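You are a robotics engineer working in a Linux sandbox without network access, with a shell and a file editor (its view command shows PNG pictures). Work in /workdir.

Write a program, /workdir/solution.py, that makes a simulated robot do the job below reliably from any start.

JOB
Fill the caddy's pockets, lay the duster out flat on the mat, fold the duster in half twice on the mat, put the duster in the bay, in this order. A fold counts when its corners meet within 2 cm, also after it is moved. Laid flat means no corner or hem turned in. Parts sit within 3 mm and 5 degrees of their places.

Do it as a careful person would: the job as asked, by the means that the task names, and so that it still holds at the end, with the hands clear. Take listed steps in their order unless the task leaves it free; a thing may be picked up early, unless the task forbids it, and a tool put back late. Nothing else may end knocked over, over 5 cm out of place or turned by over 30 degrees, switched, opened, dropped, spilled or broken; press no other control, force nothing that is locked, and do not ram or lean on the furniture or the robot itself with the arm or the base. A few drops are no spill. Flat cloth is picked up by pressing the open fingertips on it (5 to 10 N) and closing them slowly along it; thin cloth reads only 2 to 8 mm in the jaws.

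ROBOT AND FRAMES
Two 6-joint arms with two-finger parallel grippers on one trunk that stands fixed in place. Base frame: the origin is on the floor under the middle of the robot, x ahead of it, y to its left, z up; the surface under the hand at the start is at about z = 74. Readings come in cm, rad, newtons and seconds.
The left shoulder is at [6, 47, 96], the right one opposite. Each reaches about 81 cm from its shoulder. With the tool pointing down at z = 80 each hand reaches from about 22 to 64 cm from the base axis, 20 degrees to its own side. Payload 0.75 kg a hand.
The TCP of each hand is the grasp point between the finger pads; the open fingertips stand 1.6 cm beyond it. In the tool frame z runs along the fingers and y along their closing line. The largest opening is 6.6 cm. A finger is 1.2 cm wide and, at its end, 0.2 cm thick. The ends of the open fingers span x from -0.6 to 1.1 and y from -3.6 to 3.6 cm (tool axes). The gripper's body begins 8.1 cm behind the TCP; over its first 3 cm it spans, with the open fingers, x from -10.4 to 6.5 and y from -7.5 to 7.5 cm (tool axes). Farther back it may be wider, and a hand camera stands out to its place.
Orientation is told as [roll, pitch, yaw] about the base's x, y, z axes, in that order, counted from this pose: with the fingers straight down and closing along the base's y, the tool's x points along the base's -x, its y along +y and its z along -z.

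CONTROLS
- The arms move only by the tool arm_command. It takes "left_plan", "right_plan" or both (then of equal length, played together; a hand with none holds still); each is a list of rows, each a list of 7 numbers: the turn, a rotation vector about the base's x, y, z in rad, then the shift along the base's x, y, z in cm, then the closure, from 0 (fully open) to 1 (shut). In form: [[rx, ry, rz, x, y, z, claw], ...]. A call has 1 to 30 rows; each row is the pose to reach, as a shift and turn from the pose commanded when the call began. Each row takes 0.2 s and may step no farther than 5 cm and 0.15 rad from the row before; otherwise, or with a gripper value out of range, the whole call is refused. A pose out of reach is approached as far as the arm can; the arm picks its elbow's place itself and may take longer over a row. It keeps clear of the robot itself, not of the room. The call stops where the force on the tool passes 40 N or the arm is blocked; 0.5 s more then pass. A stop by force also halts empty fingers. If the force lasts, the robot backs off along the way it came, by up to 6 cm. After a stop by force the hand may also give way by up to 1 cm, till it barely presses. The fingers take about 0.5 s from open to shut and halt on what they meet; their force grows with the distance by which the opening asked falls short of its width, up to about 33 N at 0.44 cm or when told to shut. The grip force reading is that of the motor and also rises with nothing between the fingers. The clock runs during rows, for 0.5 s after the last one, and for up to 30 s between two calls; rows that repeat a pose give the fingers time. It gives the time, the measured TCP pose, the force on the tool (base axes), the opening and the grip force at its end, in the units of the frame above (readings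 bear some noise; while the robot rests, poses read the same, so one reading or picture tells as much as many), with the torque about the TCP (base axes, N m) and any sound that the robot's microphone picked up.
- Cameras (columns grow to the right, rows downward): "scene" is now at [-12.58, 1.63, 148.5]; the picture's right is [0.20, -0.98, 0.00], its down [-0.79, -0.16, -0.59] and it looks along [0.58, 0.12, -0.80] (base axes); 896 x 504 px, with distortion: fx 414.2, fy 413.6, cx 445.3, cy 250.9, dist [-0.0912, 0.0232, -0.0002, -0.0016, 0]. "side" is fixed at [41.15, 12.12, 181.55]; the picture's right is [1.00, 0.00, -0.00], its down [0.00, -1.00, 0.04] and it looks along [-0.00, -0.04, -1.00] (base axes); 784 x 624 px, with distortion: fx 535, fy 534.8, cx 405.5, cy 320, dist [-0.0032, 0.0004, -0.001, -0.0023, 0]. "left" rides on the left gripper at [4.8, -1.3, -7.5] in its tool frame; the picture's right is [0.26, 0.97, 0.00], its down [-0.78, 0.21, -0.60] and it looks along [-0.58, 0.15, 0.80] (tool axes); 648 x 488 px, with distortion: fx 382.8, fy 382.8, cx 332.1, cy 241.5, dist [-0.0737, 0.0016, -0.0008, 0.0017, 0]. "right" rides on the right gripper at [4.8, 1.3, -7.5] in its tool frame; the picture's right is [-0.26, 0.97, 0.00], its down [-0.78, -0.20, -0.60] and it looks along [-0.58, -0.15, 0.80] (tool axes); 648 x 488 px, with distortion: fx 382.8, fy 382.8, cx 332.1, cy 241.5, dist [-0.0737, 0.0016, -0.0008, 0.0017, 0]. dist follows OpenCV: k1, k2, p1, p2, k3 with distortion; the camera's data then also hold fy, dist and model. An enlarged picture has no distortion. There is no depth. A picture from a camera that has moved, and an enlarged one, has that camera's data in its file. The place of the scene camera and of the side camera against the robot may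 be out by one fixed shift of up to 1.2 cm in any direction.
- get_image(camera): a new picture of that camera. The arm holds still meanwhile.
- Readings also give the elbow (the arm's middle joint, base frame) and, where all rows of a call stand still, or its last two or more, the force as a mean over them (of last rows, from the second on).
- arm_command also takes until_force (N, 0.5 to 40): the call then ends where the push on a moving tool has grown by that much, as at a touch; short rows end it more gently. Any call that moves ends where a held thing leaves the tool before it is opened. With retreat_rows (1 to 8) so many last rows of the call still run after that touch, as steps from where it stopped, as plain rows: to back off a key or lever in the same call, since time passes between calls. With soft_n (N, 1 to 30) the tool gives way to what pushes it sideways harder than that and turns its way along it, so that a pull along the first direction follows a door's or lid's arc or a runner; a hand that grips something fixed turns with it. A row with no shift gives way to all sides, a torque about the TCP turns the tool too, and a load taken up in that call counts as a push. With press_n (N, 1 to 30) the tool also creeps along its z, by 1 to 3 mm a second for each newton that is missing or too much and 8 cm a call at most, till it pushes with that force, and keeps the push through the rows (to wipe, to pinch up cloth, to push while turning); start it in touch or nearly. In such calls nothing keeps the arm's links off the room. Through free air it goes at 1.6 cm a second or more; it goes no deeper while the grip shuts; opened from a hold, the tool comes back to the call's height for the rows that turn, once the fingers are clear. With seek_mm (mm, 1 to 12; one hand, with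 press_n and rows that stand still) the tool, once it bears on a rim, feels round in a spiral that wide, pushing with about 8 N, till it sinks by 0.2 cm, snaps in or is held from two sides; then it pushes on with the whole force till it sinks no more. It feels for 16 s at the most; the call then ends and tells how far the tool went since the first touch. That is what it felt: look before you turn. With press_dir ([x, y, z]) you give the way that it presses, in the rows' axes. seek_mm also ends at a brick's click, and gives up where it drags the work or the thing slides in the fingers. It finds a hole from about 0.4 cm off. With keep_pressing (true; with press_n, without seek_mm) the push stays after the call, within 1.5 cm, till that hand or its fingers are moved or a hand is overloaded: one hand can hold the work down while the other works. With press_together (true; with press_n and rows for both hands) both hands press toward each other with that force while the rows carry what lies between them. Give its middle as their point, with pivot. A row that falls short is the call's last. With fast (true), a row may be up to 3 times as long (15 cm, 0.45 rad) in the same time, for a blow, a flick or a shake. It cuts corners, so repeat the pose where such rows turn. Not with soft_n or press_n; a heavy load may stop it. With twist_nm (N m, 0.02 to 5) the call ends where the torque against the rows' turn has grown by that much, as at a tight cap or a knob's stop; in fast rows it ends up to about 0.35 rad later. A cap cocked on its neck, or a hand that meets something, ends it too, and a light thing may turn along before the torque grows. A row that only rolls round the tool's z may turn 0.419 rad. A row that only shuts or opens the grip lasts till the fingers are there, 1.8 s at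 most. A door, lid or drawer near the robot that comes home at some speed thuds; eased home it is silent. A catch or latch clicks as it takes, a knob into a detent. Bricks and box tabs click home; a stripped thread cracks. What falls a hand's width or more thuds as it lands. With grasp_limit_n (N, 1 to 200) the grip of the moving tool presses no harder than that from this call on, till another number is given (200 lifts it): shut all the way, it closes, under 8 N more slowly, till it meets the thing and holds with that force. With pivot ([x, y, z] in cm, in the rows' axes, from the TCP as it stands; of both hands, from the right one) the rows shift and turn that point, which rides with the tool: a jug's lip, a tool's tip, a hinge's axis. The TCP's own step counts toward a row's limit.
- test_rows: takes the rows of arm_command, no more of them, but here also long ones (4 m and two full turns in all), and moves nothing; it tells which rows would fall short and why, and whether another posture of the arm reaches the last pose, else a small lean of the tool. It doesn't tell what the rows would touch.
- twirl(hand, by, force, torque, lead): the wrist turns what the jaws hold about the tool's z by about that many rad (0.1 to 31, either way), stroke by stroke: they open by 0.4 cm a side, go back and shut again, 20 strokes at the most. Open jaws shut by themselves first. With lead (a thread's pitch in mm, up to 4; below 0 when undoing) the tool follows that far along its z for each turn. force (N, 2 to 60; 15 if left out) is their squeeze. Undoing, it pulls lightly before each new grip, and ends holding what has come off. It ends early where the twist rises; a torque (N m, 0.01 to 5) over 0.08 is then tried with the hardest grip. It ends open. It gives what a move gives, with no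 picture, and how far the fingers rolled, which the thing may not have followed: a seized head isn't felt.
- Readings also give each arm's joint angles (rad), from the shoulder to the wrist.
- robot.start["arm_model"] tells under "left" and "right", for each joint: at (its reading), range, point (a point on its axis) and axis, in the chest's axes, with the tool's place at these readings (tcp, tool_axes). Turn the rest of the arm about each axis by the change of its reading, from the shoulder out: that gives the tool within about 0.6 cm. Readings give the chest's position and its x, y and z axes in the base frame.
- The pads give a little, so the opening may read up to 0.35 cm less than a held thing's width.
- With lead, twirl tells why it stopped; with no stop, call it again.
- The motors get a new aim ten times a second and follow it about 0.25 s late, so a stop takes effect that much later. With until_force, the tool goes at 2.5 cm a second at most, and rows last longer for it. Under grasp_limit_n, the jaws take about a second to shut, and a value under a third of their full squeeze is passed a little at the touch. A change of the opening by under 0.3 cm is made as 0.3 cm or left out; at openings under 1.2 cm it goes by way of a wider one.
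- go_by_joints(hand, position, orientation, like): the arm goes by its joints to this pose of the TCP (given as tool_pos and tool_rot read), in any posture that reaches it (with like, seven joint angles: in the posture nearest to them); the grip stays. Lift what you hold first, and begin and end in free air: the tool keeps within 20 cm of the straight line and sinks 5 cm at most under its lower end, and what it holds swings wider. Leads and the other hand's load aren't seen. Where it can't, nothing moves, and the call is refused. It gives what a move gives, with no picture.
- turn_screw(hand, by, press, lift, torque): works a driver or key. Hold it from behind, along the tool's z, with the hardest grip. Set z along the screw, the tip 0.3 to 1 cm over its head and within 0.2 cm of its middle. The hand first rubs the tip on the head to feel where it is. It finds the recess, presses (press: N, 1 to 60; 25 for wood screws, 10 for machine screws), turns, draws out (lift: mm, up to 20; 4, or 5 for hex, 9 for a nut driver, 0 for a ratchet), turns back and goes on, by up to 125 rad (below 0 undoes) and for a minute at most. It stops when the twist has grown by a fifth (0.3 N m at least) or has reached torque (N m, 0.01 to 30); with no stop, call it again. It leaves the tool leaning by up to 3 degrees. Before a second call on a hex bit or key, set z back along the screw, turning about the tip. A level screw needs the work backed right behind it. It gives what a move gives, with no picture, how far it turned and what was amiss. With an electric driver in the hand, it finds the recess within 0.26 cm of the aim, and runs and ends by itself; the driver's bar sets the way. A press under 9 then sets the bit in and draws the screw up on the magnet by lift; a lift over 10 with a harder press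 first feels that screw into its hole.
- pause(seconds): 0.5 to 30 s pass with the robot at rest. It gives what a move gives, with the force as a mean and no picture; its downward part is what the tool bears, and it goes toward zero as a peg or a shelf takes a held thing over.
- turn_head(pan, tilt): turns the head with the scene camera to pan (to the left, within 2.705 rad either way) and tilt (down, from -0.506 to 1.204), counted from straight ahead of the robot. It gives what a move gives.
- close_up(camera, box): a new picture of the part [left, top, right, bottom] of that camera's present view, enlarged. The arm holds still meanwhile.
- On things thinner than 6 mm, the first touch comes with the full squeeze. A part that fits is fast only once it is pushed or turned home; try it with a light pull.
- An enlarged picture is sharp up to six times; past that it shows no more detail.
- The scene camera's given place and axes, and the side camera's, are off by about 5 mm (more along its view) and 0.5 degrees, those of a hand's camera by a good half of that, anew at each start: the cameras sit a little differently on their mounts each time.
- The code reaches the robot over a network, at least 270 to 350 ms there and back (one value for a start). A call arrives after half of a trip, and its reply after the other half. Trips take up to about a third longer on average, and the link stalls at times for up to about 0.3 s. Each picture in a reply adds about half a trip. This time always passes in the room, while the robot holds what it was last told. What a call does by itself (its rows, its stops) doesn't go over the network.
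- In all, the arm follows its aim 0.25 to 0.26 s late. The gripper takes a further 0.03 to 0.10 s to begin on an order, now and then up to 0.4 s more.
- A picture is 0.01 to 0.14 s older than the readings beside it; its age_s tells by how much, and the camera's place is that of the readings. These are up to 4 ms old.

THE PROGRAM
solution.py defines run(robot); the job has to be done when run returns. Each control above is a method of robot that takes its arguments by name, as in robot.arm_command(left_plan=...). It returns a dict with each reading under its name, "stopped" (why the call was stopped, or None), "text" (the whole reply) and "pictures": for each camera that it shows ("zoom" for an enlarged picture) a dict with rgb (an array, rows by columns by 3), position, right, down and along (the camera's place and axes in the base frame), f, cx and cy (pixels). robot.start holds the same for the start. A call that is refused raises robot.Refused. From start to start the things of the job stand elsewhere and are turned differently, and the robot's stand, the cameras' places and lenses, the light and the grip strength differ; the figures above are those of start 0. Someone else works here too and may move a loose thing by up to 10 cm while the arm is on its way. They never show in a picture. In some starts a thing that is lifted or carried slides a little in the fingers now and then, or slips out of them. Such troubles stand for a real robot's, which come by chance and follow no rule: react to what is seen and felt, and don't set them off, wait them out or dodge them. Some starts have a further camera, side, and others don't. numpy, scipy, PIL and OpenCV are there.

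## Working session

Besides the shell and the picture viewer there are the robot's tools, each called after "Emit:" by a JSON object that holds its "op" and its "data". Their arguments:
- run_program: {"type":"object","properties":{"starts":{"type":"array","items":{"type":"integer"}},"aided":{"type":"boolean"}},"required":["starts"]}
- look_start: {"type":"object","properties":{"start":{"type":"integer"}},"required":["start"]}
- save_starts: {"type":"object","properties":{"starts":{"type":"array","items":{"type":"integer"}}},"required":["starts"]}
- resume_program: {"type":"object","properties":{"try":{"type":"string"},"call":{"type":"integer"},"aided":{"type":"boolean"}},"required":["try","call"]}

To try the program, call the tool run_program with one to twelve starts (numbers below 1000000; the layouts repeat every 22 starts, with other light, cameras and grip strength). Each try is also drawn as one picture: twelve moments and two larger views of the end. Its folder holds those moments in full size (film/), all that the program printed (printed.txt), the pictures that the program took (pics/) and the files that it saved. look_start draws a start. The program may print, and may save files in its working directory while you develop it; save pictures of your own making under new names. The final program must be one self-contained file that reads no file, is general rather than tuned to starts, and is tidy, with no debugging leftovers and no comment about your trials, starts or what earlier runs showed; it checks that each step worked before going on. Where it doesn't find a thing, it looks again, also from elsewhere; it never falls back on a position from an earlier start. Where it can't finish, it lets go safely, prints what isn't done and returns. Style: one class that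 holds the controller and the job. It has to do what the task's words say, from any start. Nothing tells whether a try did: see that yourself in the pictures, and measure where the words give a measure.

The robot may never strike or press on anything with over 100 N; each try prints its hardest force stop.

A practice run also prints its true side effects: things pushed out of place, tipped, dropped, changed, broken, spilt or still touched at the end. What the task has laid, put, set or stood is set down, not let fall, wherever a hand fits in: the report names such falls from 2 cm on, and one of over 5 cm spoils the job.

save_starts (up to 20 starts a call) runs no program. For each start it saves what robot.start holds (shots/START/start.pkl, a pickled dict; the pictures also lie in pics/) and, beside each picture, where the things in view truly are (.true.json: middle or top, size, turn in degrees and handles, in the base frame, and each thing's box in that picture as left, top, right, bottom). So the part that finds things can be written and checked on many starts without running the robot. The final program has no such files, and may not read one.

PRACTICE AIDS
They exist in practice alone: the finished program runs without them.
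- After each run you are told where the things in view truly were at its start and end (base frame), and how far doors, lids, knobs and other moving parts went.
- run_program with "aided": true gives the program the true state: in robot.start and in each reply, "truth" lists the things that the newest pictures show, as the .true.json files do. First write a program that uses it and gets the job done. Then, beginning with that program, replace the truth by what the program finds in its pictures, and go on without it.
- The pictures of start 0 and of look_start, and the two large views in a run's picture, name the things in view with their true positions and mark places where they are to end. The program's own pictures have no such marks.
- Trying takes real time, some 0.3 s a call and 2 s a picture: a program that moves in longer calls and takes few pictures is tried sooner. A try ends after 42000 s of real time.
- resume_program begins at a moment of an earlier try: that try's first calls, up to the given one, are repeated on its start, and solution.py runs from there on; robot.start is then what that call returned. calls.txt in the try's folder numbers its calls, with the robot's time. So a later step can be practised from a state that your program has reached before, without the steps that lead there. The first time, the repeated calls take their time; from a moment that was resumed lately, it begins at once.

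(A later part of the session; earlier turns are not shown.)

```bash
cd /workdir; cat src/b_cloth.py; cat dev/dbg.py dev/cl3.py dev/pa.py dev/full.py
```

```text
# ---------------------------------------------------------------- the duster

CLOTH = 29.3
MOST_PASSES = 14
OUTLINE_STEP = 0.25
CORNER_WEIGHTS = [4.0, 0.8, -0.9, -3.0, -2.0, 1.9, -3.2]


def yellowness(view):
    red, green, blue = np.moveaxis(colours(view).smooth, -1, 0)
    return (np.minimum(red, green) - blue - 1.5 * np.maximum(0.68 * red - green, 0)) / (red + green + blue + 25)


def find_duster(view, region, height=0.2):
    """The largest yellow patch within these corners, as an even, counter-clockwise outline at this height."""
    score = yellowness(view)
    inside = np.zeros(score.shape, np.uint8)
    rim = np.linspace(region, np.roll(region, -1, 0), 12, axis=1).reshape(-1, 2)
    cv2.fillPoly(inside, [project(view, at_height(rim, 1.0)).astype(np.int32)], 1)
    labels, count = ndimage.label((score > 0.095) & (inside > 0))
    if not count:
        return None
    patch = labels == np.bincount(labels[labels > 0]).argmax()
    mask = ndimage.binary_dilation(patch, iterations=4) & (score > 0.45 * np.median(score[patch]))
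    pixels = max(cv2.findContours(mask.astype(np.uint8), cv2.RETR_EXTERNAL, cv2.CHAIN_APPROX_NONE)[0], key=len)[:, 0]
    spots = ndimage.gaussian_filter1d(on_level(view, pixels, height)[:, :2], 1.5, axis=0, mode="wrap")
    area = cv2.contourArea(spots.astype(np.float32), True)
    if abs(area) < 60:
        return None
    spots = np.vstack([spots, spots[:1]])[::int(np.sign(area))]
    run = np.r_[0, np.cumsum(norm(np.diff(spots, axis=0)))]
    outline = np.stack([np.interp(np.arange(0, run[-1], OUTLINE_STEP), run, row) for row in spots.T], -1)
    moments = cv2.moments(outline.astype(np.float32))
    return Bag(outline=outline, area=abs(area), view=view, whole=bool(in_picture(view, pixels).all()),
               centre=np.array([moments["m10"], moments["m01"]]) / moments["m00"])


def depth_in(outline, points):
    """How far plane points lie inside an outline; below zero outside."""
    flat = np.reshape(points, (-1, 2))
    distances = cdist(flat, outline)
    nearest = distances.argmin(1)
    inward = across(np.roll(outline, -2, 0) - np.roll(outline, 2, 0))[nearest]
    return (distances.min(1) * np.sign(np.sum((flat - outline[nearest]) * inward, -1))).reshape(np.shape(points)[:-1])


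def bends(outline, reach):
    """How far the outline turns left at each point, between chords of this length."""
    steps = int(round(reach / OUTLINE_STEP))
    before, after = outline - np.roll(outline, steps, 0), np.roll(outline, -steps, 0) - outline
    return np.arctan2(np.sum(across(before) * after, -1), np.sum(before * after, -1))


def bulge(outline, first, last):
    """How far the outline strays from its chord between two of its points."""
    run = np.roll(outline, -first, 0)[:(last - first) % len(outline) + 1]
    return float(np.abs((run - run[0]) @ across(unit(run[-1] - run[0]))).max())


def cloth_near(duster, spot, radius, step):
    """Pixels of the cloth round a spot, clear of its outline."""
    offsets = np.mgrid[-radius:radius:step, -radius:radius:step].reshape(2, -1).T
    points = spot + offsets[norm(offsets) < radius]
    depth = depth_in(duster.outline, points)
    return project(duster.view, at_height(points[depth >= min(0.35, depth.max())], 0.2))


def outline_tips(duster, laid):
    """The points of the outline, each with the odds that it is one of the duster's own corners.

    A corner is crisp and evenly lit, and lies far from where the duster was last held. The end of
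    a fold is blunt, has a grey sheen, or has an inner edge running into it.
    """
    outline, smooth = duster.outline, colours(duster.view).smooth
    light = cv2.GaussianBlur(np.log(smooth[..., 0] + smooth[..., 1] + 10), (0, 0), 0.6)
    slope, yellow = np.hypot(*np.gradient(light)), yellowness(duster.view)
    whole = cloth_near(duster, duster.centre, 20, 0.7)
    plain_slope, plain_yellow = (np.median(sample(image, whole, 0)) for image in (slope, yellow))
    trailing = np.zeros(len(outline)) if laid is None else cdist(outline, np.linspace(*laid, 30)).min(1)
    fine, middle = bends(outline, 0.5), bends(outline, 2.0)
    sharp = bends(outline, 0.75) + middle
    tips = []
    for index in np.nonzero((sharp == ndimage.maximum_filter1d(sharp, 19, mode="wrap")) & (middle > 0.5))[0]:
        close, wide = (cloth_near(duster, outline[index], radius, 0.2) for radius in (2.0, 4.0))
        rough = np.ptp(np.percentile(sample(light, wide, 0), [3, 97]))
        signs = [min(fine[index], 1.3), min(middle[index], 1.6),
                 np.log(np.percentile(sample(slope, close, 0), 97) / plain_slope + 0.01),
                 1 - np.percentile(sample(yellow, close, 0), 5) / plain_yellow, rough,
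                 trailing[index] / max(trailing.max(), 1), 1]
        tips.append(Bag(index=int(index), spot=outline[index], rough=rough, signs=signs,
                        odds=float(1 / (1 + np.exp(-np.dot(CORNER_WEIGHTS, signs))))))
    return tips


def pair_merit(duster, a, b):
    """What a pass from two tips is worth: most when they are the ends of one hem."""
    length = norm(a.spot - b.spot)
    strays = min(bulge(duster.outline, a.index, b.index), bulge(duster.outline, b.index, a.index))
    hem = np.exp(-(strays / 2.0) ** 2) * min(length / 27, 1) ** 2 * (length < CLOTH + 2)
    both, neither = a.odds * b.odds, (1 - a.odds) * (1 - b.odds)
    return (both * (0.85 + 0.15 * hem if length < CLOTH + 2 else 0.55)
            + (1 - both - neither) * (0.3 + 0.4 * hem) + neither * 0.15)


def fit_rectangle(outline):
    """The rectangle that follows most of an outline, and how far the outline strays from it."""
    centre, size, angle = cv2.minAreaRect(outline.astype(np.float32))
    yaw = wrap(np.radians(angle), np.pi / 2)
    size = size if abs(wrap(np.radians(angle), np.pi)) <= np.pi / 4 else size[::-1]

    def outside(a):
        return (np.abs((outline - a[:2]) @ about_z(a[4])[:2, :2]) - a[2:4]).max(1)

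    a = least_squares(outside, np.r_[centre, np.array(size) / 2, yaw], loss="soft_l1", f_scale=0.15).x
    ideal = square(a[:2], a[2:4], a[4])
    corners = np.array([outline[(outline @ toward(a[4] + (k + 0.5) * np.pi / 2)).argmax()] for k in range(4)])
    return Bag(centre=a[:2], size=2 * a[2:4], yaw=a[4], corners=corners, blunt=norm(corners - ideal),
               stray=float(np.abs(outside(a)).max()))


def has_shape(shape, depth, width, within):
    """Whether a fitted rectangle is a whole one of about this size along x and along y."""
    return bool(np.abs(shape.size - [depth, width]).max() < within and shape.stray < within
                and shape.blunt.max() < 1.3 * within)


def is_strip(shape):
    return has_shape(shape, CLOTH / 2, CLOTH, 1.5)


def is_packet(shape):
    return has_shape(shape, CLOTH / 2 + 0.5, CLOTH / 2, 2.0)


def turned_in(shape):
    """Which corner of an otherwise flat duster has its tip turned in, or None."""
    flat = np.abs(shape.size - CLOTH).max() < 1.3 and shape.stray < 2.6
    return int(shape.blunt.argmax()) if flat and 1.5 < shape.blunt.max() < 3.3 else None
import sys,time,pickle,os
from job import *
np.set_printoptions(precision=2, suppress=True, linewidth=200)
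cv2.setNumThreads(1)
class Dbg(CaddyJob):
    def __init__(s,robot):
        s.out=open('log.txt','w'); s.n=0; s.t0=time.time(); s.truth={}; s.log=[]; s.tag=None
        st=robot.start
        if 'arm_model' not in st:
            s.robot=robot; return
        s.keep(st); super().__init__(robot)
    def keep(s,r):
        for t in r.get('truth') or []: s.truth[t['name']]=t
    def call(s,c,**k):
        r=super().call(c,**k); s.n+=1; s.keep(r)
        if r.get('stopped') and 'until_force' not in k: s.note('   STOPPED '+str(r['stopped']))
        if c in('get_image','close_up'):
            P=next(iter(r['pictures'].values()))
            s.log.append(dict(n=s.n,cam=k['camera'],tag=s.tag,pic={a:b for a,b in P.items() if a!='rgb'},read={a:b for a,b in s.state.items() if a not in('pictures','text','truth')},truth=dict(s.truth),fix=s.scene_fix,arms={h:Bag(**vars(a)) for h,a in s.arms.items()},mat=s.mat,gap=dict(s.gap)))
            pickle.dump(s.log,open('log.pkl','wb'))
        return r
    def note(s,*a): print(f"[{s.n}|p{len(s.log)}|t{s.state['t']:.0f}|r{time.time()-s.t0:.0f}]",*a,file=s.out,flush=True)
    def show(s,tag,*hs):
        s.note(tag,*(f"{h[0]}: p={s.pose(h)[0]} e={s.pose(h)[0]-s.goal(h)[0]} F={s.state[h+'_wrist_force']} o={s.opening(h)} g={s.state[h+'_grasp_force']}" for h in hs))
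    def side(s,pts):
        w=s.frame['side']; px=project(w,pts).reshape(-1,2); size=np.array(w.rgb.shape[1::-1])
        lo=np.clip(px.min(0),0,size-40); hi=np.clip(px.max(0),lo+39,size)
        return s.grab('side',[int(v) for v in np.r_[lo,hi]])
    def save(s,name=None):
        d={k:v for k,v in vars(s).items() if k not in('robot','out','log','shots')}
        pickle.dump(d,open(name or f'state{s.n}.pkl','wb')); s.note('saved state')
    def restore(s,name):
        st=s.robot.start; vars(s).update(pickle.load(open(name,'rb'))); s.t0=time.time(); s.shots={h:[] for h in SIDE}
    def off(s):
        "table frame minus true frame, at the mat"
        return np.r_[s.mat.centre-np.array(s.truth['mat']['top'][:2]),0]
    def to_table(s,P):
        P=np.array(P,float); m=np.array(s.truth['mat']['top']); return (P-m)@about_z(s.mat.yaw).T+at_height(s.mat.centre,0.)
    def dus(s,tag=''):
        d=s.truth['duster']; s.note('duster',tag,d['own_corners'],'open',d['lies_open'],'top',d['top_z']); return s.to_table(d['own_corners'])
def box(c,r,h=0.):
    return at_height(np.array(c)[:2]+r*np.array([[1,1],[1,-1],[-1,1],[-1,-1.]]),h)
def loadlog(run):
    import glob
    run=sorted(glob.glob(f'/workdir/runs/{run}' if 'start' in run else f'/workdir/runs/{run}*'))[0]
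    log=pickle.load(open(run+'/log.pkl','rb')); fs=[f for f in sorted(glob.glob(run+'/pics/*.png'),key=lambda f:int(os.path.basename(f).split('_')[0])) if not os.path.basename(f).startswith('000')]
    for e,f in zip(log,fs): e['file']=f
    return log
def getview(e):
    v=view_of({**e['pic'],'rgb':cv2.imread(e['file'])[:,:,::-1].copy()}); h=e['cam']
    if h=='scene': return posed(v,v.place+e['fix'][1],e['fix'][0]@v.axes)
    if h=='side': return v
    return hand_view(e['arms'][h],Bag(view=v,reading=getread(e,h)))
def getread(e,h): return np.array(e['read'][h+'_tool_pos']),Rotation.from_euler('xyz',e['read'][h+'_tool_rot']).as_matrix()@DOWNWARD
def getpose(e,h): return true_pose(e['arms'][h],*getread(e,h))
def totable(e,P):
    m=np.array(e['truth']['mat']['top']); return (np.array(P,float)-m)@about_z(e['mat'].yaw).T+at_height(e['mat'].centre,0.)
L,R_=LEFT,RIGHT
def start_no(): 
    import re
    return int(re.search(r'start(\d+)',os.getcwd()).group(1))
def setup(j):
    f=f'/workdir/cache/{start_no()}.pkl'; os.makedirs('/workdir/cache',exist_ok=True)
    j.park(L,R_)
    if os.path.exists(f):
        j.mat,j.scene_fix,errs,j.frame['scene']=pickle.load(open(f,'rb')); j.call('turn_head',pan=-0.1,tilt=0.9)
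        for h in SIDE: j.arms[h].errors=errs[h]
    else:
        assert j.find_table()
        for h in (R_,L):
            j.tag='cal'; ok=j.calibrate(h); a=j.arms[h].errors
            j.note(h,ok,len(j.shots[h]),'%.2f'%j.refit_arm(h),np.degrees(a[:6]),a[6:12],np.degrees(a[12:])); j.park(h)
        j.frame['scene'].maps.clear()
        pickle.dump((j.mat,j.scene_fix,{h:j.arms[h].errors for h in SIDE},j.frame['scene']),open(f,'wb'))
    j.tag=None
def guarded(cls,body):
    def run(robot):
        import traceback
        j=cls(robot)
        try: body(j)
        except Exception: traceback.print_exc(file=j.out); j.out.flush(); print('EXC')
    return run
from dbg import *
import job
class D3(Dbg):
    def play(s,rows,o):
        ok=super().play(rows,o)
        if 'short' in s.state['text']: s.note('   SHORT',' | '.join(l for l in s.state['text'].split('\n') if 'short' in l)[:300])
        return ok
    def take_up(s,hs):
        super().take_up(hs); s.note('  up',*[f"{h[0]} {s.tip(h)} o={s.opening(h)} g={s.state[h+'_grasp_force']}" for h in hs])
    def come_down(s,poses,*a):
        super().come_down(poses,*a)
        for h,(p,R) in poses.items(): s.plan.setdefault(h,p+tip_offset(R)); s.plan.setdefault(h+'y',R[:,1])
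        s.dump()
        s.note('  at',*[f"{h[0]} e={s.pose(h)[0]-p} lean={np.degrees(np.arcsin(-R[2,0])):.0f} F={s.state[h+'_wrist_force'][2]}" for h,(p,R) in poses.items()])
    def smooth_out(s,hs,*a):
        s.note('  down',*[f"{h[0]} {s.tip(h)} o={s.opening(h)}" for h in hs]); super().smooth_out(hs,*a)
    def pull_taut(s,*a):
        w=super().pull_taut(*a); s.note('  width %.1f'%w); return w
    def best_pair(s,*a):
        b=super().best_pair(*a); s.note('pair',b and (round(b.merit,2),b.way)); return b
    def see_duster(s):
        d=super().see_duster(); s.plan={}; s.log[-1]['plan']=s.plan; s.log[-1]['laid']=s.laid; s.log[-1]['tag']='duster'; s.dump()
        r=fit_rectangle(d.outline); t=s.truth.get('duster'); x=''
        if t:
            C=np.array(t['own_corners']); D=norm(C[:,None]-C[None]); x=f'true {t["lies_open"]} top {t["top_z"]-74:.1f} {[round(float(D[i,k]),1) for i,k in((0,1),(1,2),(2,3),(3,0),(0,2),(1,3))]}'
        s.note(f'LOOK {d.area/CLOTH**2:.2f} at',r.centre-s.mat.centre,r.size,'%.0f'%np.degrees(r.yaw),r.blunt,'%.2f'%r.stray,x); s.save(f's{s.n}.pkl'); return d
    def dump(s): pickle.dump(s.log,open('log.pkl','wb'))
    def save(s,name):
        for v in s.frame.values(): v.maps.clear()
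        pickle.dump({k:v for k,v in vars(s).items() if k not in('robot','out','log','shots')},open(name,'wb'))
    def cloth_loop(s,n,folds=0):
        for k in range(n):
            d=s.see_duster(); r=fit_rectangle(d.outline)
            if folds==2 and r.size.max()<19: break
            if folds>=1 and has_shape(r,CLOTH/2,CLOTH,1.5): s.note('FOLD2'); s.fold_across(r); folds=2; continue
            p=s.first_fold_pinches(r)
            if p: s.note('FOLD1'); s.fold_lengthwise(p); folds=1; continue
            folds=0; s.open_further(d,s.laid is None)
        else: s.see_duster()
from cl3 import *
TN=dict(zip([p.name for p in PARTS],['small screw pot','spare push switch','spare lock relay','fuse case','pocket torch','pocket line tester','lens cleaner bottle']))
class P3(D3):
    def tr(s,p):
        t=s.truth.get(TN[p.name]); return t and f"true {s.to_table(t['centre'])[:2]} foot {t['foot_top_z'][0]-74:.1f} yaw {t['yaw']} tilt {t['tilt']}"
    def survey(s):
        s.tag='survey'; ok=super().survey(); s.log[-1]['found']=dict(s.found); s.log[-1]['caddy']=s.caddy; s.dump(); s.save(f's{s.n}.pkl')
        s.note('SURVEY',''.join('S' if s.is_seated(p) else '-' if p.name not in s.found else 'u' if s.found[p.name][1][2,2]>.9 else 'F' for p in PARTS),s.caddy and s.caddy[0][:2])
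        for p in PARTS:
            t=s.truth.get(TN[p.name])
            if t and (p.name not in s.found or t['tilt']>3 or norm(placed(s.found[p.name],p.height/2*UP)-s.to_table(t['centre']))>.3): s.note('   !!',p.name,s.found.get(p.name,[0])[0],s.tr(p))
        return ok
    def move_part(s,pl):
        s.note('MOVE',pl.part.name,pl.hand,'seat' if pl.rim else 'aside',f'cost {pl.cost:.1f} lean {np.degrees(np.arcsin(-pl.grip[1][2,0])):.0f} w {pl.width}',s.found[pl.part.name][0][:2],pl.target[0][:2]); s.tag='pick '+pl.part.name; super().move_part(pl)
    def pick(s,pl):
        h=super().pick(pl); s.note('  picked',h,pl.held and pl.held[0]-undone(pl.grip)[0],s.opening(pl.hand),s.tr(pl.part)); s.tag='put '+pl.part.name; return h
    def check_hold(s,pl,v):
        held=pl.held; h=super().check_hold(pl,v); s.log[-1].update(held=held,held2=pl.held,caddy=s.caddy,hand=pl.hand); s.dump(); return h
    def put(s,pl,*a):
        ok=super().put(pl,*a); s.note('  put',ok,s.opening(pl.hand)); return ok
    def recognise(s,v,h):
        old=set(s.found); super().recognise(v,h)
        if s.log[-1]['cam']!='scene': s.note('  handlook',set(s.found)-old)
from pa import *
class F3(P3):
    def see_duster(s):
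        s.tag='x'; d=super().see_duster(); s.tag='x'; return d
    def mark(s,t):
        s.note(t); s.save(f's{s.n}.pkl')
    def fold_lengthwise(s,p): s.note('FOLD1'); super().fold_lengthwise(p)
    def fold_across(s,p): s.note('FOLD2'); super().fold_across(p)
    def trail(s,d,h,g): s.note('TRAIL',h); super().trail(d,h,g)
    def spread(s,*a): s.note('SPREAD',*a); super().spread(*a)
    def turn_out(s,*a): s.note('TURNOUT',a[2]); return super().turn_out(*a)
    def scoop(s,p): s.note('SCOOP'); return super().scoop(p)
    def straddle(s,h,*a):
        s.glance(h); super().straddle(h,*a); s.glance(h)
    def is_stowed(s):
        ok=super().is_stowed(); t=s.truth.get('duster')
        if t: C=np.array(t['own_corners']); s.note('STOWED',ok,'%.1f'%norm(C[:,None]-C[None]).max(),t['own_corners'],t['top_z'])
        return ok
    def calibrate(s,h):
        s.tag='cal'; ok=super().calibrate(h); s.note(h,ok,len(s.shots[h])); return ok
    def locate_caddy(s):
        return super().locate_caddy()
def whole(j):
    j.plan={}; j.note('DONE',j.work())
```

```bash
cd /workdir; cat dev/x1.py dev/x2.py dev/x3.py; cat dev/fake.py; cat /tmp/t.py
```

```text
from full import *
import job
LAND={'A':(2,4.5,4.5),'B':(2,0,9),'C':(1,6.7,0),'D':(3.5,2.25,8),'E':(0,2.25,5)}
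class X(F3):
    limit=3300
    def blocks(s,besides=None): return []
    def work_centre(s,on_mat=True): return super().work_centre(True)
    def late(s): return time.time()-s.t0>s.limit
    def corners(s): return s.to_table(s.truth['duster']['own_corners'])
    def err(s,tag):
        C=s.corners(); t=s.truth['duster']; s.note('ERR',tag,'max %.1f'%norm(C[:,None]-C[None]).max(),'top %.1f'%(t['top_z']-74),*[c for c in C-np.r_[C.mean(0)[:2],74]])
    def reaching(s,hand,spot,height,yaw,lean=0.,roll=0.):
        spot=at_height(spot,height); out=unit((spot-s.arms[hand].shoulder)[:2]); twist=wrap(heading(out)-yaw)
        more=np.arange(lean,.8,.08) if abs(twist)<1.1 and not roll else []
        opts=[(0.,0.,l) for l in more]+[(t,sh,more[-1] if len(more) else lean) for t,sh in sorted(product(np.arange(0,.1 if roll else 1.2,.04),(0,.1,.25)),key=lambda c:c[0]+3*c[1])]
        for short in np.arange(0,30,1.5):
            for tilt,share,l in opts:
                axes=turn(tilt*np.r_[-across(out),0])@turn(np.r_[roll*toward(yaw),0])@tool_axes(yaw+share*twist,l)
                pose=tip_pose(spot-np.r_[short*out,0],axes)
                if reaches(s.arms[hand],*pose) and s.is_clear(*pose,0.): return pose
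            if roll: return s.reaching(hand,spot,height,yaw,lean,np.sign(roll)*max(abs(roll)-.1,0))
        return s.goal(hand)
    def spread(s,way,on_mat):
        v=s.lands[s.handled['spread']%len(s.lands)]; s.handled['spread']+=1; o,f,d=LAND[v]; s.note('SPREAD',way,on_mat,v)
        centre,width,way=s.work_centre(),s.hand_span()+.8,np.array([way,0])
        s.hang_between(centre-8*way,width,30.); width=s.pull_taut(centre-8*way,width,30.)
        hem=centre+CLOTH/2*way; end=hem-(.3+f+d)*way
        s.carry(s.apart([(hem-33*way,width,27.)]),rest=3)
        s.lay_down(s.apart([(p,width,h) for p,h in((hem-20*way,14),(end+(o-1.5)*way,5.5),(end+o*way,4.2),(end,1.))]))
        s.note('  down',*[f"{h[0]} {s.tip(h)} o={s.opening(h)}" for h in SIDE])
        s.correct({h:(s.pose(h)[0]+(TABLE+.15-s.tip(h)[2])*UP,s.pose(h)[1]) for h in SIDE},.3)
        s.travel({h:[(s.goal(h)[0]+np.r_[(f-2.25)*way,0],None,4.5)] for h in SIDE},rows=4,rest=1)
        if d: s.travel({h:[(s.goal(h)[0]+np.r_[d*way+[0,.5*SIDE[h]],0],)] for h in SIDE},speed=8,rest=1,press_n=3,press_dir=[0,0,-1])
        s.park(*SIDE); s.laid=[hem-4.8*way+[0,side*width/2] for side in(1,-1)]
    def fold_lengthwise(s,poses):
        roll,over,sweep=s.f1; s.note('FOLD1',s.f1); C0=s.corners()
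        if not s.pinch(poses): s.smooth_out(SIDE,[0,0]); return
        width=s.hand_span()+.8+s.wide
        end=np.array([np.clip(42,*(s.mat.centre[0]+np.array([-8,8])))-5.,s.work_centre()[1]])
        s.hang_between(end+[16,0],width,15.5,speed=10,rest=3)
        P=s.apart([(end+[b,0],width,h) for b,h in((12,12),(1.5-over,4.5),(-over,3.2),(0,1.))])
        s.lay_down({h:[(*p[:3],.12 if roll else p[3],SIDE[h]*roll*k) for p,k in zip(P[h],(.3,1,1,1))] for h in SIDE},10)
        s.note('  down',*[f"{h[0]} {s.tip(h)} z={s.pose(h)[1][:,2]}" for h in SIDE])
        s.let_go(SIDE,np.array([-sweep,0])); s.laid=[end+[0,side*width/2] for side in(1,-1)]
        o=np.argsort(-C0[:,0]); s.far=sorted(o[:2],key=lambda k:-C0[k,1]); s.near=sorted(o[2:],key=lambda k:-C0[k,1])
    def err1(s,tag):
        C=s.corners(); E=[C[b]-C[a] for a,b in zip(s.far,s.near)]; s.note('ERR',tag,*E,'top %.1f'%(s.truth['duster']['top_z']-74)); return E
    def nudge(s,shape):
        C=s.corners(); poses={}; drags={}
        for h,a,b in zip(SIDE,s.far,s.near):
            drags[h]=(C[a]-C[b])*[1,1,0]; spot=C[b][:2]+[-6.,-2.2*SIDE[h]]
            poses[h]=s.stance(h,at_height(spot,.5),-SIDE[h]*np.pi/2,.3,0.)
        if not all(poses.values()): s.note('no nudge'); return
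        s.come_down(poses,1.)
        s.travel({h:[(),(),(),(s.goal(h)[0]+drags[h]+.4*unit(drags[h]),)] for h in SIDE},speed=3,rest=2,press_n=2,press_dir=[0,0,-1]); s.park(*SIDE)
    def fold_across(s,shape):
        deep,lift,roll=s.f2; s.note('FOLD2',s.f2)
        hand=L if shape.centre[1]>5 else R_; out=toward(shape.yaw); middle=shape.centre+0.0*across(out)
        crease=s.stance(hand,at_height(middle-(shape.size[0]/2-deep)*out,.3),shape.yaw,gap=6.5)
        if not(crease and s.pinch({hand:crease},6.5,shape.centre)): s.park(hand); return
        s.travel({hand:[(crease[0]+lift*UP,),(crease[0]+.6*UP,),(None,None,2.),(crease[0]+8*UP,)]},speed=7); s.glance(hand); s.park(hand)
        r=s.see_shape(); C=s.corners(); s.note('ERR ridge',*[C[b]-C[a] for a,b in zip(s.far,s.near)],'lower %.1f upper %.1f'%(norm(C[s.far[0]]-C[s.far[1]]),norm(C[s.near[0]]-C[s.near[1]])),'top %.1f'%(s.truth['duster']['top_z']-74))
        h=max(.45,s.truth['duster']['top_z']-74-3.2); s.straddle(hand,s.stance(hand,at_height(middle,min(h,1.2)),shape.yaw),4.5)
        if not s.holds_cloth(hand): s.park(hand); return
        end=np.array([middle[0],s.work_centre()[1]-2]); roll=roll*(hand==R_)
        s.carry({hand:[(middle,11.,shape.yaw),(end+[0,15],15.5,0.)]},speed=10,rest=3); s.scene(box(s.tip(hand),16,6.))
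        s.lay_down({hand:[(end+[0,b],h,0.,0.,roll*k) for b,h,k in((11,12,.5),(1.5,5,1),(0,3.5,1),(0,1.2,1))]},10)
        s.note('  down',s.tip(hand),s.pose(hand)[1][:,2]); s.let_go([hand],np.array([0,-3.5]))
        s.laid=[end+[side*CLOTH/4,0] for side in(1,-1)]
    def fake_bay(s,shape):
        start=s.tip(R_)[:2]; end=np.array([start[0]+2,s.mat.centre[1]-15])
        s.carry({R_:[(start+[.5,-3],4.,shape.yaw),(end+[0,8],7.,0.)]},speed=10)
        s.lay_down({R_:[(end+[0,3.5],5.,0.),(end,2.,0.)]},8); s.let_go([R_],np.array([0,-1.]))
    def cycle(s):
        while not s.late():
            duster=s.see_duster(); shape=fit_rectangle(duster.outline); poses=s.first_fold_pinches(shape)
            if not poses:
                s.largest,s.stuck=(duster.area,0) if duster.area>s.largest+20 else (s.largest,s.stuck+1)
                s.open_further(duster,shape,s.stuck); continue
            s.largest=s.stuck=0
            s.fold_lengthwise(poses); shape=s.see_shape(); E=s.err1('fold1')
            if s.do_nudge and max(map(norm,E))<4: s.nudge(shape); shape=s.see_shape(); E=s.err1('nudged')
            if max(map(norm,E))>3: continue
            s.fold_across(shape); shape=s.see_shape(); s.err('fold2')
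            if is_packet(shape) and s.scoop(shape):
                s.fake_bay(shape); shape=s.see_shape(); s.err('moved')
        s.see_duster()
V={7:('AB',(0,0,3.5),(.5,4,0),0,0), 9:('BC',(.52,0,3.5),(.5,4,.7),0,0), 10:('CD',(.52,1.5,3.5),(0.,4,.7),0,0), 11:('DE',(.52,0,3.5),(1.,7,0),1,0),
   13:('EA',(0,1.5,3.5),(.5,7,.7),0,1), 14:('AC',(.52,0,3.5),(0.,7,0),0,1), 16:('BD',(.52,1.5,3.5),(.5,4,0),1,1), 19:('CE',(0,0,3.5),(1.,4,.7),1,1),
   6:('DA',(.52,0,3.5),(0.,4,0),0,0), 8:('EB',(.52,1.5,3.5),(.5,7,0),0,1), 12:('CA',(0,1.5,3.5),(1.,4,0),1,0), 15:('AD',(.3,0,3.5),(.5,4,0),0,1)}
def main(j):
    j.lands,j.f1,j.f2,j.do_nudge,j.wide=V[start_no()]; j.plan={}; j.largest=j.stuck=0
    setup(j); j.cycle()
from x1 import *
def hem_between(duster,a,b):
    "exact corners (a,b) and inward normal if the outline runs straight from a to b and squares off at both ends"
    O=duster.outline; n=len(O)
    for p,q,flip in((a,b,1),(b,a,-1)):
        if not 27.5<norm(p.spot-q.spot)<30.6 or bulge(O,p.index,q.index)>1.2: continue
        ends=[]
        for t,d in((p,1),(q,-1)):
            lines=[]
            for run in(O[(t.index+d*np.arange(4,26))%n],O[(t.index-d*np.arange(4,18))%n]):
                c=run.mean(0); u=np.linalg.svd(run-c)[2][0]; lines.append((c,u*np.sign(u@(c-t.spot))))
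            (c,u),(e,v)=lines
            if abs(u@v)>.45: break
            k=c+u*np.linalg.solve(np.stack([u,-v],1),e-c)[0]
            if norm(k-t.spot)>.9: break
            ends.append(Bag(corner=k,along=u,inward=d*across(u)))
        else: return ends[::flip]
    return None
class X2(X):
    limit=4300; flat_hands=False
    def apart(s,lines):
        P=super().apart(lines)
        if s.flat_hands: P={h:[(p,z,y+SIDE[h]*np.pi/2,0.) for p,z,y,l in P[h]] for h in P}
        return P
    def best_pair(s,duster,tips,whim):
        b=super().best_pair(duster,tips,whim); s.hem=None
        if b:
            T=[min(tips,key=lambda t:norm(t.spot-(b.grips[h].pose[0]+tip_offset(b.grips[h].pose[1]))[:2])) for h in SIDE]
            s.hem=hem_between(duster,*T) if min(t.odds for t in T)>.3 else None
        return b
    def open_further(s,duster,shape,stuck):
        tips=outline_tips(duster,s.laid); s.hem=None
        plan=None if s.laid is None or (stuck%4==3 and duster.area<.7*CLOTH**2) else s.best_pair(duster,tips,.1*min(stuck,3))
        if not plan:
            return s.trail(duster,*s.best_single(duster,tips))
        s.v='0'
        if s.hem:
            s.v=s.lands[s.handled['fin']%len(s.lands)]; s.handled['fin']+=1
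            C=s.corners(); s.note('  hem',*['%.1f'%norm(C[:,:2]-e.corner).min() for e in s.hem])
        if s.v in 'HJK':
            depth={'H':.8,'J':1.2,'K':.8}[s.v]; poses={}
            for h,e in zip(SIDE,s.hem):
                poses[h]=s.stance(h,at_height(e.corner+2.7*e.along+depth*e.inward,.3),heading(SIDE[h]*across(e.along)),0.,4.2)
            if all(poses.values()):
                s.slides={h:np.r_[2.*e.along,0] for h,e in zip(SIDE,s.hem)}
                s.come_down(poses,4.2); s.gather2(poses,press_n=4,press_dir=[0,0,-1]); s.take_up(poses); s.glance(L); s.glance(R_)
                if all(map(s.holds_cloth,SIDE)): s.flat_hands=True; s.spread(plan.way,True); s.flat_hands=False
                else: s.note('MISSED'); s.smooth_out(SIDE,[0,0])
                return
            s.v='G'
        if not s.pinch({h:g.pose for h,g in plan.grips.items()},inward=duster.centre): return s.smooth_out(SIDE,[0,0])
        s.spread(plan.way,bool(s.hem))
    def gather2(s,hands,**o):
        paths={}
        for h in hands:
            place,gap=s.goal(h)[0],s.gap[h]; steps=[gap]*4+list(np.arange(gap-.65,1.6,-.65))+[1.3,.55,0.]
            paths[h]=[(place+s.slides[h]*(1-g/gap),None,g) for g in steps]
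        s.travel(paths,**o)
    def spread(s,way,on_mat):
        v=s.v; s.note('SPREAD',way,on_mat,v)
        centre,width,way=s.work_centre(),s.hand_span()+.8,np.array([way,0])
        s.hang_between(centre-8*way,width,30.); width=s.pull_taut(centre-8*way,width,30.)
        if v!='0': s.scene(box(centre-6*way,22,16.))
        end=centre+(CLOTH/2-(1.2 if v in 'HJK' else 4.8))*way
        s.carry(s.apart([(end-31*way,width,28.)]),rest=3)
        pts={'G':((16,14),(2.5,3.4),(-.8,1.6)),'K':((17,15),(5,5),(0,1.))}.get(v,((16,14),(4,3.2),(0,1.)))
        s.lay_down(s.apart([(end-b*way,width,h) for b,h in pts]))
        if v!='0': s.glance(L); s.scene(box(end,19))
        if v=='G':
            s.lay_down(s.apart([(end-.6*way,width,.5)]),5); s.glance(L); s.smooth_out(SIDE,3.6*way)
        elif v=='0': s.smooth_out(SIDE,2.6*way)
        else:
            s.correct({h:(s.pose(h)[0]+(TABLE+.15-s.tip(h)[2])*UP,s.pose(h)[1]) for h in SIDE},.3)
            s.travel({h:[(s.goal(h)[0]+np.r_[(.8 if v=='K' else 0)*way+[0,2.*SIDE[h]],0],None,4.5)] for h in SIDE},rows=4,rest=1)
            if v=='J': s.travel({h:[(s.goal(h)[0]+np.r_[1.5*way+[0,.5*SIDE[h]],0],)] for h in SIDE},speed=6,rest=1)
            s.park(*SIDE)
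        s.laid=[end+[0,side*width/2] for side in(1,-1)]
    def release(s,hands,way,kind):
        rise,sweep={'n':(0,0),'h':(1.3,3.5),'l':(0,3.),'s':(.5,1.5)}[kind]; P={}
        for h in hands:
            p=s.goal(h)[0]; P[h]=[(None,None,2.),(p+rise*UP,),(p+np.r_[sweep*way,rise+.5],None,3.),(p+np.r_[1.2*sweep*way,7],)]
        s.travel(P,speed=8); s.park(*hands)
    def fold_lengthwise(s,poses):
        land,rel=s.f1[s.handled['f1']%len(s.f1)]; s.handled['f1']+=1; s.note('FOLD1',land,rel); C0=s.corners()
        o=np.argsort(-C0[:,0]); s.far=sorted(o[:2],key=lambda k:-C0[k,1]); s.near=sorted(o[2:],key=lambda k:-C0[k,1])
        s.note('  aim',*[(p+tip_offset(R))[:2]-(C0[a,:2]+C0[b,:2])/2 for (p,R),a,b in zip(poses.values(),s.far,s.near)])
        if not s.pinch(poses): s.smooth_out(SIDE,[0,0]); return
        width=s.hand_span()+.8
        end=np.array([np.clip(42,*(s.mat.centre[0]+np.array([-8,8])))-6.,s.work_centre()[1]])
        s.hang_between(end+[19,0],width,15.5,speed=10,rest=3); s.scene(box(end+[17,0],19,6.)); s.err1('hang1')
        pts={'d':((14,11.5),(9,9.5),(2,3),(0,1)),'v':((14,11.5),(8,9.5),(1.5,4.5),(0,3.2),(0,1.))}[land]
        s.lay_down(s.apart([(end+[b,0],width,h) for b,h in pts]),10)
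        s.glance(L); s.scene(box(end+[7,0],19)); s.err1('held1')
        s.release(SIDE,np.array([-1.,0]),rel); s.laid=[end+[0,side*width/2] for side in(1,-1)]
    def err2(s,tag):
        C=s.corners(); s.note('ERR',tag,'max %.1f'%norm(C[:,None]-C[None]).max(),'top %.1f'%(s.truth['duster']['top_z']-74),'| top',C[s.far[0]]-C[s.far[1]],'| in-top',C[s.near[0]]-C[s.far[1]],'| in-bot',C[s.near[1]]-C[s.far[1]])
    def fold_across(s,shape):
        land,rel=s.f2[s.handled['f2']%len(s.f2)]; s.handled['f2']+=1; s.note('FOLD2',land,rel)
        hand=L if shape.centre[1]>3 else R_; out=toward(shape.yaw); middle=shape.centre+0.0*across(out)
        crease=s.stance(hand,at_height(middle-(shape.size[0]/2-.9)*out,.3),shape.yaw,gap=6.5)
        if not(crease and s.pinch({hand:crease},6.5,shape.centre)): s.park(hand); return
        s.travel({hand:[(crease[0]+4*UP,),(crease[0]+.6*UP,),(None,None,2.),(crease[0]+8*UP,)]},speed=7); s.glance(hand); s.park(hand)
        r=s.see_shape(); s.err1('ridge')
        s.straddle(hand,s.stance(hand,at_height(middle,.6),shape.yaw),4.5)
        if not s.holds_cloth(hand): s.park(hand); return
        end=np.array([middle[0],s.mat.centre[1]-(11 if hand==R_ else 9)])
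        pts={'a':((21,11.5),(9,10),(2,3.2),(0,1.2)),'b':((20,12.5),(7,8),(1.5,3.2),(0,1.2)),'c':((21,11.5),(8,10),(1,4.5),(0,3.2),(0,1.2))}[land]
        s.carry({hand:[(middle,11.,shape.yaw),(end+[0,24],15.5,0.)]},speed=10,rest=3); s.scene(box(s.tip(hand),14,6.)); s.err2('hang2')
        s.lay_down({hand:[(end+[0,b],h,0.) for b,h in pts[:2]]},10); s.scene(box(s.tip(hand),14,4.)); s.err2('swept')
        s.lay_down({hand:[(end+[0,b],h,0.) for b,h in pts[2:]]},10); s.scene(box(end+[0,6],14)); s.err2('held2')
        s.release([hand],np.array([0,-1.]),rel); s.laid=[end+[side*CLOTH/4,0] for side in(1,-1)]
    def look_corner(s):
        c=s.corners().mean(0)[:2]
        for h in (L,R_):
            try: pose=s.viewpoint(h,c)
            except Exception: pose=None
            if pose: s.move(h,*pose,FULL_GAP,speed=22,rest=3); s.tag='corner'; s.glance(h); s.park(h); return
    def cycle(s):
        while not s.late():
            duster=s.see_duster(); shape=fit_rectangle(duster.outline); poses=s.first_fold_pinches(shape)
            if not poses:
                s.largest,s.stuck=(duster.area,0) if duster.area>s.largest+20 else (s.largest,s.stuck+1)
                s.open_further(duster,shape,s.stuck); continue
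            s.largest=s.stuck=0
            s.fold_lengthwise(poses); shape=s.see_shape(); E=s.err1('fold1')
            if max(map(norm,E))>4: continue
            s.fold_across(shape); shape=s.see_shape(); s.err2('fold2'); s.look_corner()
        s.see_duster()
V={7:('HJ',['dn','vl'],['al','bh']), 9:('JK',['dh','vh'],['bl','ch']), 10:('KH',['vl','dh'],['cl','ah']), 11:('HG',['vh','dn'],['ah','bl']),
   13:('JG',['dn','vs'],['bh','cl']), 14:('KG',['dh','vl'],['ch','al']), 16:('GH',['vl','dh'],['al','bh']), 19:('HK',['vh','ds'],['bl','ch']),
   6:('JH',['ds','vh'],['cl','ah']), 8:('KJ',['dh','vl'],['ah','bl']), 12:('GJ',['vs','dn'],['bh','cl']), 15:('HJK',['vl','dh'],['ch','al'])}
def main(j):
    j.lands,j.f1,j.f2=V[start_no()]; j.plan={}; j.largest=j.stuck=0
    setup(j); j.cycle()
from x2 import *
def fit_quad(outline):
    "four straight sides through the middles of the outline's sides"
    r=fit_rectangle(outline); box=square(r.centre,r.size/2,r.yaw); lines=[]
    for a,b in zip(box,np.roll(box,-1,0)):
        u=unit(b-a); t=(outline-a)@u/norm(b-a); d=(outline-a)@across(u); m=(abs(t-.5)<.34)&(abs(d)<4)
        if m.sum()<8: lines.append((a,u)); continue
        k=least_squares(lambda k:k[0]+k[1]*t[m]-d[m],[0.,0.],loss='soft_l1',f_scale=.15).x
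        p,q=a+k[0]*across(u),b+(k[0]+k[1])*across(u); lines.append((p,unit(q-p)))
    K=np.array([c+u*np.linalg.solve(np.stack([u,-v],1),e-c)[0] for (c,u),(e,v) in zip(lines[-1:]+lines[:-1],lines)])
    off=np.array([(outline-c)@across(u) for c,u in lines]).min(0); D=cdist(K,outline)
    S=np.roll(K,-1,0)-K
    return Bag(centre=K.mean(0),yaw=r.yaw,size=r.size,corners=K,blunt=D.min(1),sides=norm(S),stray=float(abs(off).max()),
               bow=float(abs(off[D.min(0)>6]).max()) if (D.min(0)>6).any() else 9.,skew=float(abs(np.sum(unit(S)*unit(np.roll(S,1,0)),1)).max()))
class X3(X2):
    limit=4000; flipped=0; ironed=0
    def see_duster(s):
        d=super().see_duster(); q=fit_quad(d.outline); s.note('  quad',q.sides,q.blunt,'stray %.2f bow %.2f skew %.2f'%(q.stray,q.bow,q.skew)); return d
    def flat_pinches(s,q):
        if not(abs(q.sides-CLOTH).max()<1.1 and q.blunt.max()<1.15 and q.stray<1.15 and q.skew<.15 and abs(q.yaw)<.35): return None
        a,b,c,d=q.corners; ends={L:(a+b)/2,R_:(c+d)/2}; line=heading(ends[L]-ends[R_])
        poses={h:s.stance(h,at_height(ends[h]-2.2*SIDE[h]*toward(line),.3),line-np.pi*(h==L),.3) for h in SIDE}
        return poses if all(poses.values()) else None
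    def ear(s,q):
        if s.laid is None or q.sides.min()<22 or q.skew>.3: return None
        away=cdist(q.corners,np.linspace(*s.laid,20)).min(1)>15; k=int((q.blunt*away).argmax())
        return k if away[k] and 1.15<q.blunt[k]<4.2 and q.bow<1.6 else None
    def iron(s,q,k):
        K=q.corners; inward=unit(unit(K[k-1]-K[k])+unit(K[(k+1)%4]-K[k])); b=q.blunt[k]; C=s.corners(); c=C[norm(C[:,:2]-K[k]).argmin()]
        kind=s.irons[s.handled['iron']%len(s.irons)]; s.handled['iron']+=1; roll,low={'a':(.45,.6),'b':(.65,.5),'c':(.3,.7)}[kind]
        s.note('IRON',kind,'b %.1f'%b,'true s %.1f side %.1f z %.1f'%((c[:2]-K[k])@inward,(c[:2]-K[k])@across(inward),c[2]-74))
        path=[(2*b+1.8,low),(b+.5,low+.1),(b-.5*b,.6*b),(.3*b,0.),(.3*b-.8,0.),(.3*b-.8,4.)]
        for roll,lean in product((roll,.3,.15),(0,.2,.4,.6)):
            for h,side in product(SIDE,(1,-1)):
                yaw=heading(side*across(inward)); axes=turn(np.r_[roll*across(inward),0])@tool_axes(yaw,lean)
                if axes[:2,2]@inward>0: raise ValueError
                y=axes[:,1]*np.sign(axes[:2,1]@inward)
                P=[tip_pose(at_height(K[k]+t*inward,z)-2.5*y,axes) for t,z in path]
                if abs(wrap(yaw-heading(K[k]-s.arms[h].shoulder[:2])))<1.9 and all(reaches(s.arms[h],*p) for p in P) and s.is_clear(*P[0],5.) and s.is_clear(P[3][0]+.3*UP,axes,5.):
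                    s.come_down({h:P[0]},5.); s.glance(h); lack=s.goal(h)[0]-P[0][0]
                    for i,p in enumerate(P[1:]):
                        s.travel({h:[(p[0]+lack-(.4 if i in(2,3) else 0)*UP,)]},speed=4); s.note('   ',h,s.pose(h)[0]-p[0])
                        if i<3: s.glance(h)
                    s.park(h); return True
        s.note('no iron pose')
    def step(s,duster,q):
        k=s.ear(q); C=s.corners()
        if k is not None:
            z=C[norm(C[:,:2]-q.corners[k]).argmin(),2]-74
            if (z>.55 or s.flipped) and s.ironed<2:
                s.ironed+=1; s.iron(q,k); return
        s.flip=k is not None and not s.ironed; s.ironed=0; s.flipped=s.flip
        if s.flip: s.note('FLIP')
        s.open_further(duster,None,s.stuck)
    def spread(s,way,on_mat):
        if s.flip: way=-way
        super().spread(way,on_mat)
    def hang_and_lay(s,hand,yaw,tilt,land):
        end=np.array([s.tip(hand)[0]+1,s.mat.centre[1]-(9 if hand==R_ else 5)]); tilt*=hand==R_ or .5; dx=.3*(land=='x')
        pts=((21,12.5,.3),(8,9,.7),(1.5,3.5,1),(0,1.2,1))
        s.carry({hand:[(s.tip(hand),11.,yaw),(end+[-24*dx,24],16.5,0.)]},speed=10,rest=3); s.scene(box(s.tip(hand),14,6.)); s.err2('hang2')
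        s.lay_down({hand:[(end+[-b*dx,b],h,0.,0.,tilt*k) for b,h,k in pts[:2]]},10); s.scene(box(s.tip(hand),14,4.))
        s.lay_down({hand:[(end+[-b*dx,b],h,0.,0.,tilt*k) for b,h,k in pts[2:]]},10); s.note('  down',s.tip(hand),s.pose(hand)[1][:,2])
        s.release([hand],np.array([0,-1.]),'h'); s.laid=[end+[side*CLOTH/4,0] for side in(1,-1)]
    def fold_across(s,shape):
        walk,lift,tilt,land=s.f2[s.handled['f2']%len(s.f2)]; s.handled['f2']+=1; s.note('FOLD2',walk,lift,tilt,land)
        hand=L if shape.centre[1]>3 else R_; out=toward(shape.yaw); edge=shape.centre-shape.size[0]/2*out
        crease=s.stance(hand,at_height(edge+.9*out,.3),shape.yaw,gap=6.5)
        if not(crease and s.pinch({hand:crease},6.5,shape.centre)): s.park(hand); return
        s.travel({hand:[(crease[0]+4*UP,),(crease[0]+.6*UP,)]},speed=7)
        for i,t in enumerate(walk):
            pose=s.stance(hand,at_height(edge+t*out,.55),shape.yaw)
            s.travel({hand:[(None,None,5.),(s.goal(hand)[0]+.5*UP,),(pose[0]+.6*UP,pose[1])]},speed=7,rest=1); s.correct({hand:pose}); s.glance(hand)
            s.gather([hand]); s.note('  step',t,'o',s.opening(hand),s.tip(hand))
            if i<len(walk)-1 and lift: s.travel({hand:[(pose[0]+lift*UP,),(pose[0]+.3*UP,)]},speed=7)
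        s.take_up([hand]); s.glance(hand)
        if not s.holds_cloth(hand): s.park(hand); return
        s.hang_and_lay(hand,shape.yaw,tilt,land)
    def redo(s,shape,k):
        t,tilt,land=s.redos[k%len(s.redos)]; s.note('REDO',t,tilt,land)
        hand=L if shape.centre[1]>9 else R_; inward=across(toward(shape.yaw))
        pose=s.stance(hand,at_height(shape.centre-(shape.size[1]/2-1.45)*inward+t*toward(shape.yaw),.25),shape.yaw,roll=.11)
        if not pose: return s.note('no pose')
        s.come_down({hand:pose},4.5); s.correct({hand:pose},.5); s.gather([hand],np.r_[2.25*inward,0]); s.take_up([hand])
        s.hang_and_lay(hand,shape.yaw,tilt,land)
    def spread_of(s): C=s.corners(); return norm(C[:,None]-C[None]).max()
    def cycle(s):
        while not s.late():
            duster=s.see_duster(); q=fit_quad(duster.outline); poses=s.flat_pinches(q)
            if not poses:
                s.largest,s.stuck=(duster.area,0) if duster.area>s.largest+20 else (s.largest,s.stuck+1)
                s.step(duster,q); continue
            s.largest=s.stuck=s.flipped=s.ironed=0
            s.fold_lengthwise(poses); shape=s.see_shape(); E=s.err1('fold1')
            if max(map(norm,E))>2.8: continue
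            s.fold_across(shape); shape=s.see_shape(); s.err2('fold2')
            for k in range(2):
                if s.spread_of()<7 and shape.size.max()<19 and not s.late():
                    s.redo(shape,k); shape=s.see_shape(); s.err2('redo')
        s.see_duster()
A,B,C_=((4.5,8,11.5),0,0,'x'),((5.5,11),3,0,'x'),((4.5,8,11.5),2.5,0,'y')
T=lambda v:(v[0],v[1],.7,v[3])
V={7:[A,B],9:[T(A),B],10:[T(B),C_],11:[T(C_),A],13:[A,T(B)],14:[T(B),A],16:[C_,T(A)],19:[B,T(C_)],6:[B,C_],8:[C_,A],12:[A,C_],15:[B,A]}
def main(j):
    n=start_no(); j.lands='KJ'; j.f1=['vh']; j.f2=V[n]; j.plan={}; j.largest=j.stuck=0; j.irons=['abc','bca','cab'][n%3]
    j.redos=[[(4.,.7,'x'),(4.,0,'x')],[(4.,0,'y'),(2.,.7,'y')]][n%2]
    setup(j); j.cycle()
"a kinematic stand-in for the robot, to catch errors in dev code"
import sys; sys.path.insert(0,'/workdir/dev')
from dbg import *
class Fake:
    def __init__(s,n,pics):
        s.start=pickle.load(open(f'/workdir/shots/{n}/start.pkl','rb')); s.st={k:v for k,v in s.start.items() if k!='pictures'}; s.pics=pics; s.rows=0
    def reply(s,**k): return {**s.st,'stopped':None,'text':'','pictures':{},**k}
    def arm_command(s,**k):
        for h in SIDE:
            if h+'_plan' in k:
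                P=np.array(k[h+'_plan']); assert len(P)<=30; D=np.diff(np.vstack([np.zeros(7),P]),axis=0); assert norm(D[:,3:6]).max()<5.01
                r=P[-1]; s.st[h+'_tool_pos']=np.array(s.st[h+'_tool_pos'])+r[3:6]
                s.st[h+'_tool_rot']=(Rotation.from_rotvec(r[:3])*Rotation.from_euler('xyz',s.st[h+'_tool_rot'])).as_euler('xyz')
                s.st[h+'_opening']=max(.4,(1-r[6])*FULL_GAP); s.st[h+'_grasp_force']=30
        s.st['t']+=.2*len(P)+.9; return s.reply()
    def pause(s,seconds): return s.reply()
    def turn_head(s,**k): return s.reply()
    def get_image(s,camera,**k):
        e=s.pics[0]; return s.reply(pictures={camera:{**e['pic'],'rgb':cv2.imread(e['file'])[:,:,::-1].copy()}},truth=list(e['truth'].values()))
    def close_up(s,camera,box):
        r=s.get_image(camera); r['pictures']['zoom']=r['pictures'][camera]; return r
def fake(cls,n,run,calls):
    os.makedirs(f'/tmp/f_start{n}',exist_ok=True); os.chdir(f'/tmp/f_start{n}')
    E={e['n']:e for e in loadlog(run)}; r=Fake(n,[E[calls[0]]]); j=cls(r); e=E[calls[0]]
    j.mat,j.scene_fix,j.arms=e['mat'],e['fix'],e['arms']; j.frame['scene']=pickle.load(open(f'/workdir/cache/{n}.pkl','rb'))[3]; j.plan={}; j.park(L,R_)
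    return j,r,E
import sys; sys.path.insert(0,'/workdir/dev')
from fake import *
from x3 import *
j,r,E=fake(X3,11,'048_start11',[104]); j.lands,j.f1,j.f2,j.irons,j.redos='K',['vh'],[T(A)],'abc',[(4.,.7,'x')]; j.stuck=0
for n in (104,125,177,363):
    r.pics=[E[n]]; j.laid=E[n]['laid']; d=j.see_duster(); q=fit_quad(d.outline); j.note('ear',j.ear(q))
    for k in range(4): q.blunt[k]=1.7; j.iron(q,k)
    if n==104: j.step(d,fit_quad(d.outline))
r.pics=[E[220]]
d=j.see_duster(); j.fold_lengthwise(j.flat_pinches(fit_quad(d.outline))); r.pics=[E[237]]; sh=j.see_shape(); j.err1('f1'); j.fold_across(sh); r.pics=[E[264]]; j.redo(j.see_shape(),0)
print(''.join(l for l in open('log.txt') if '    ' not in l[:30]))
```

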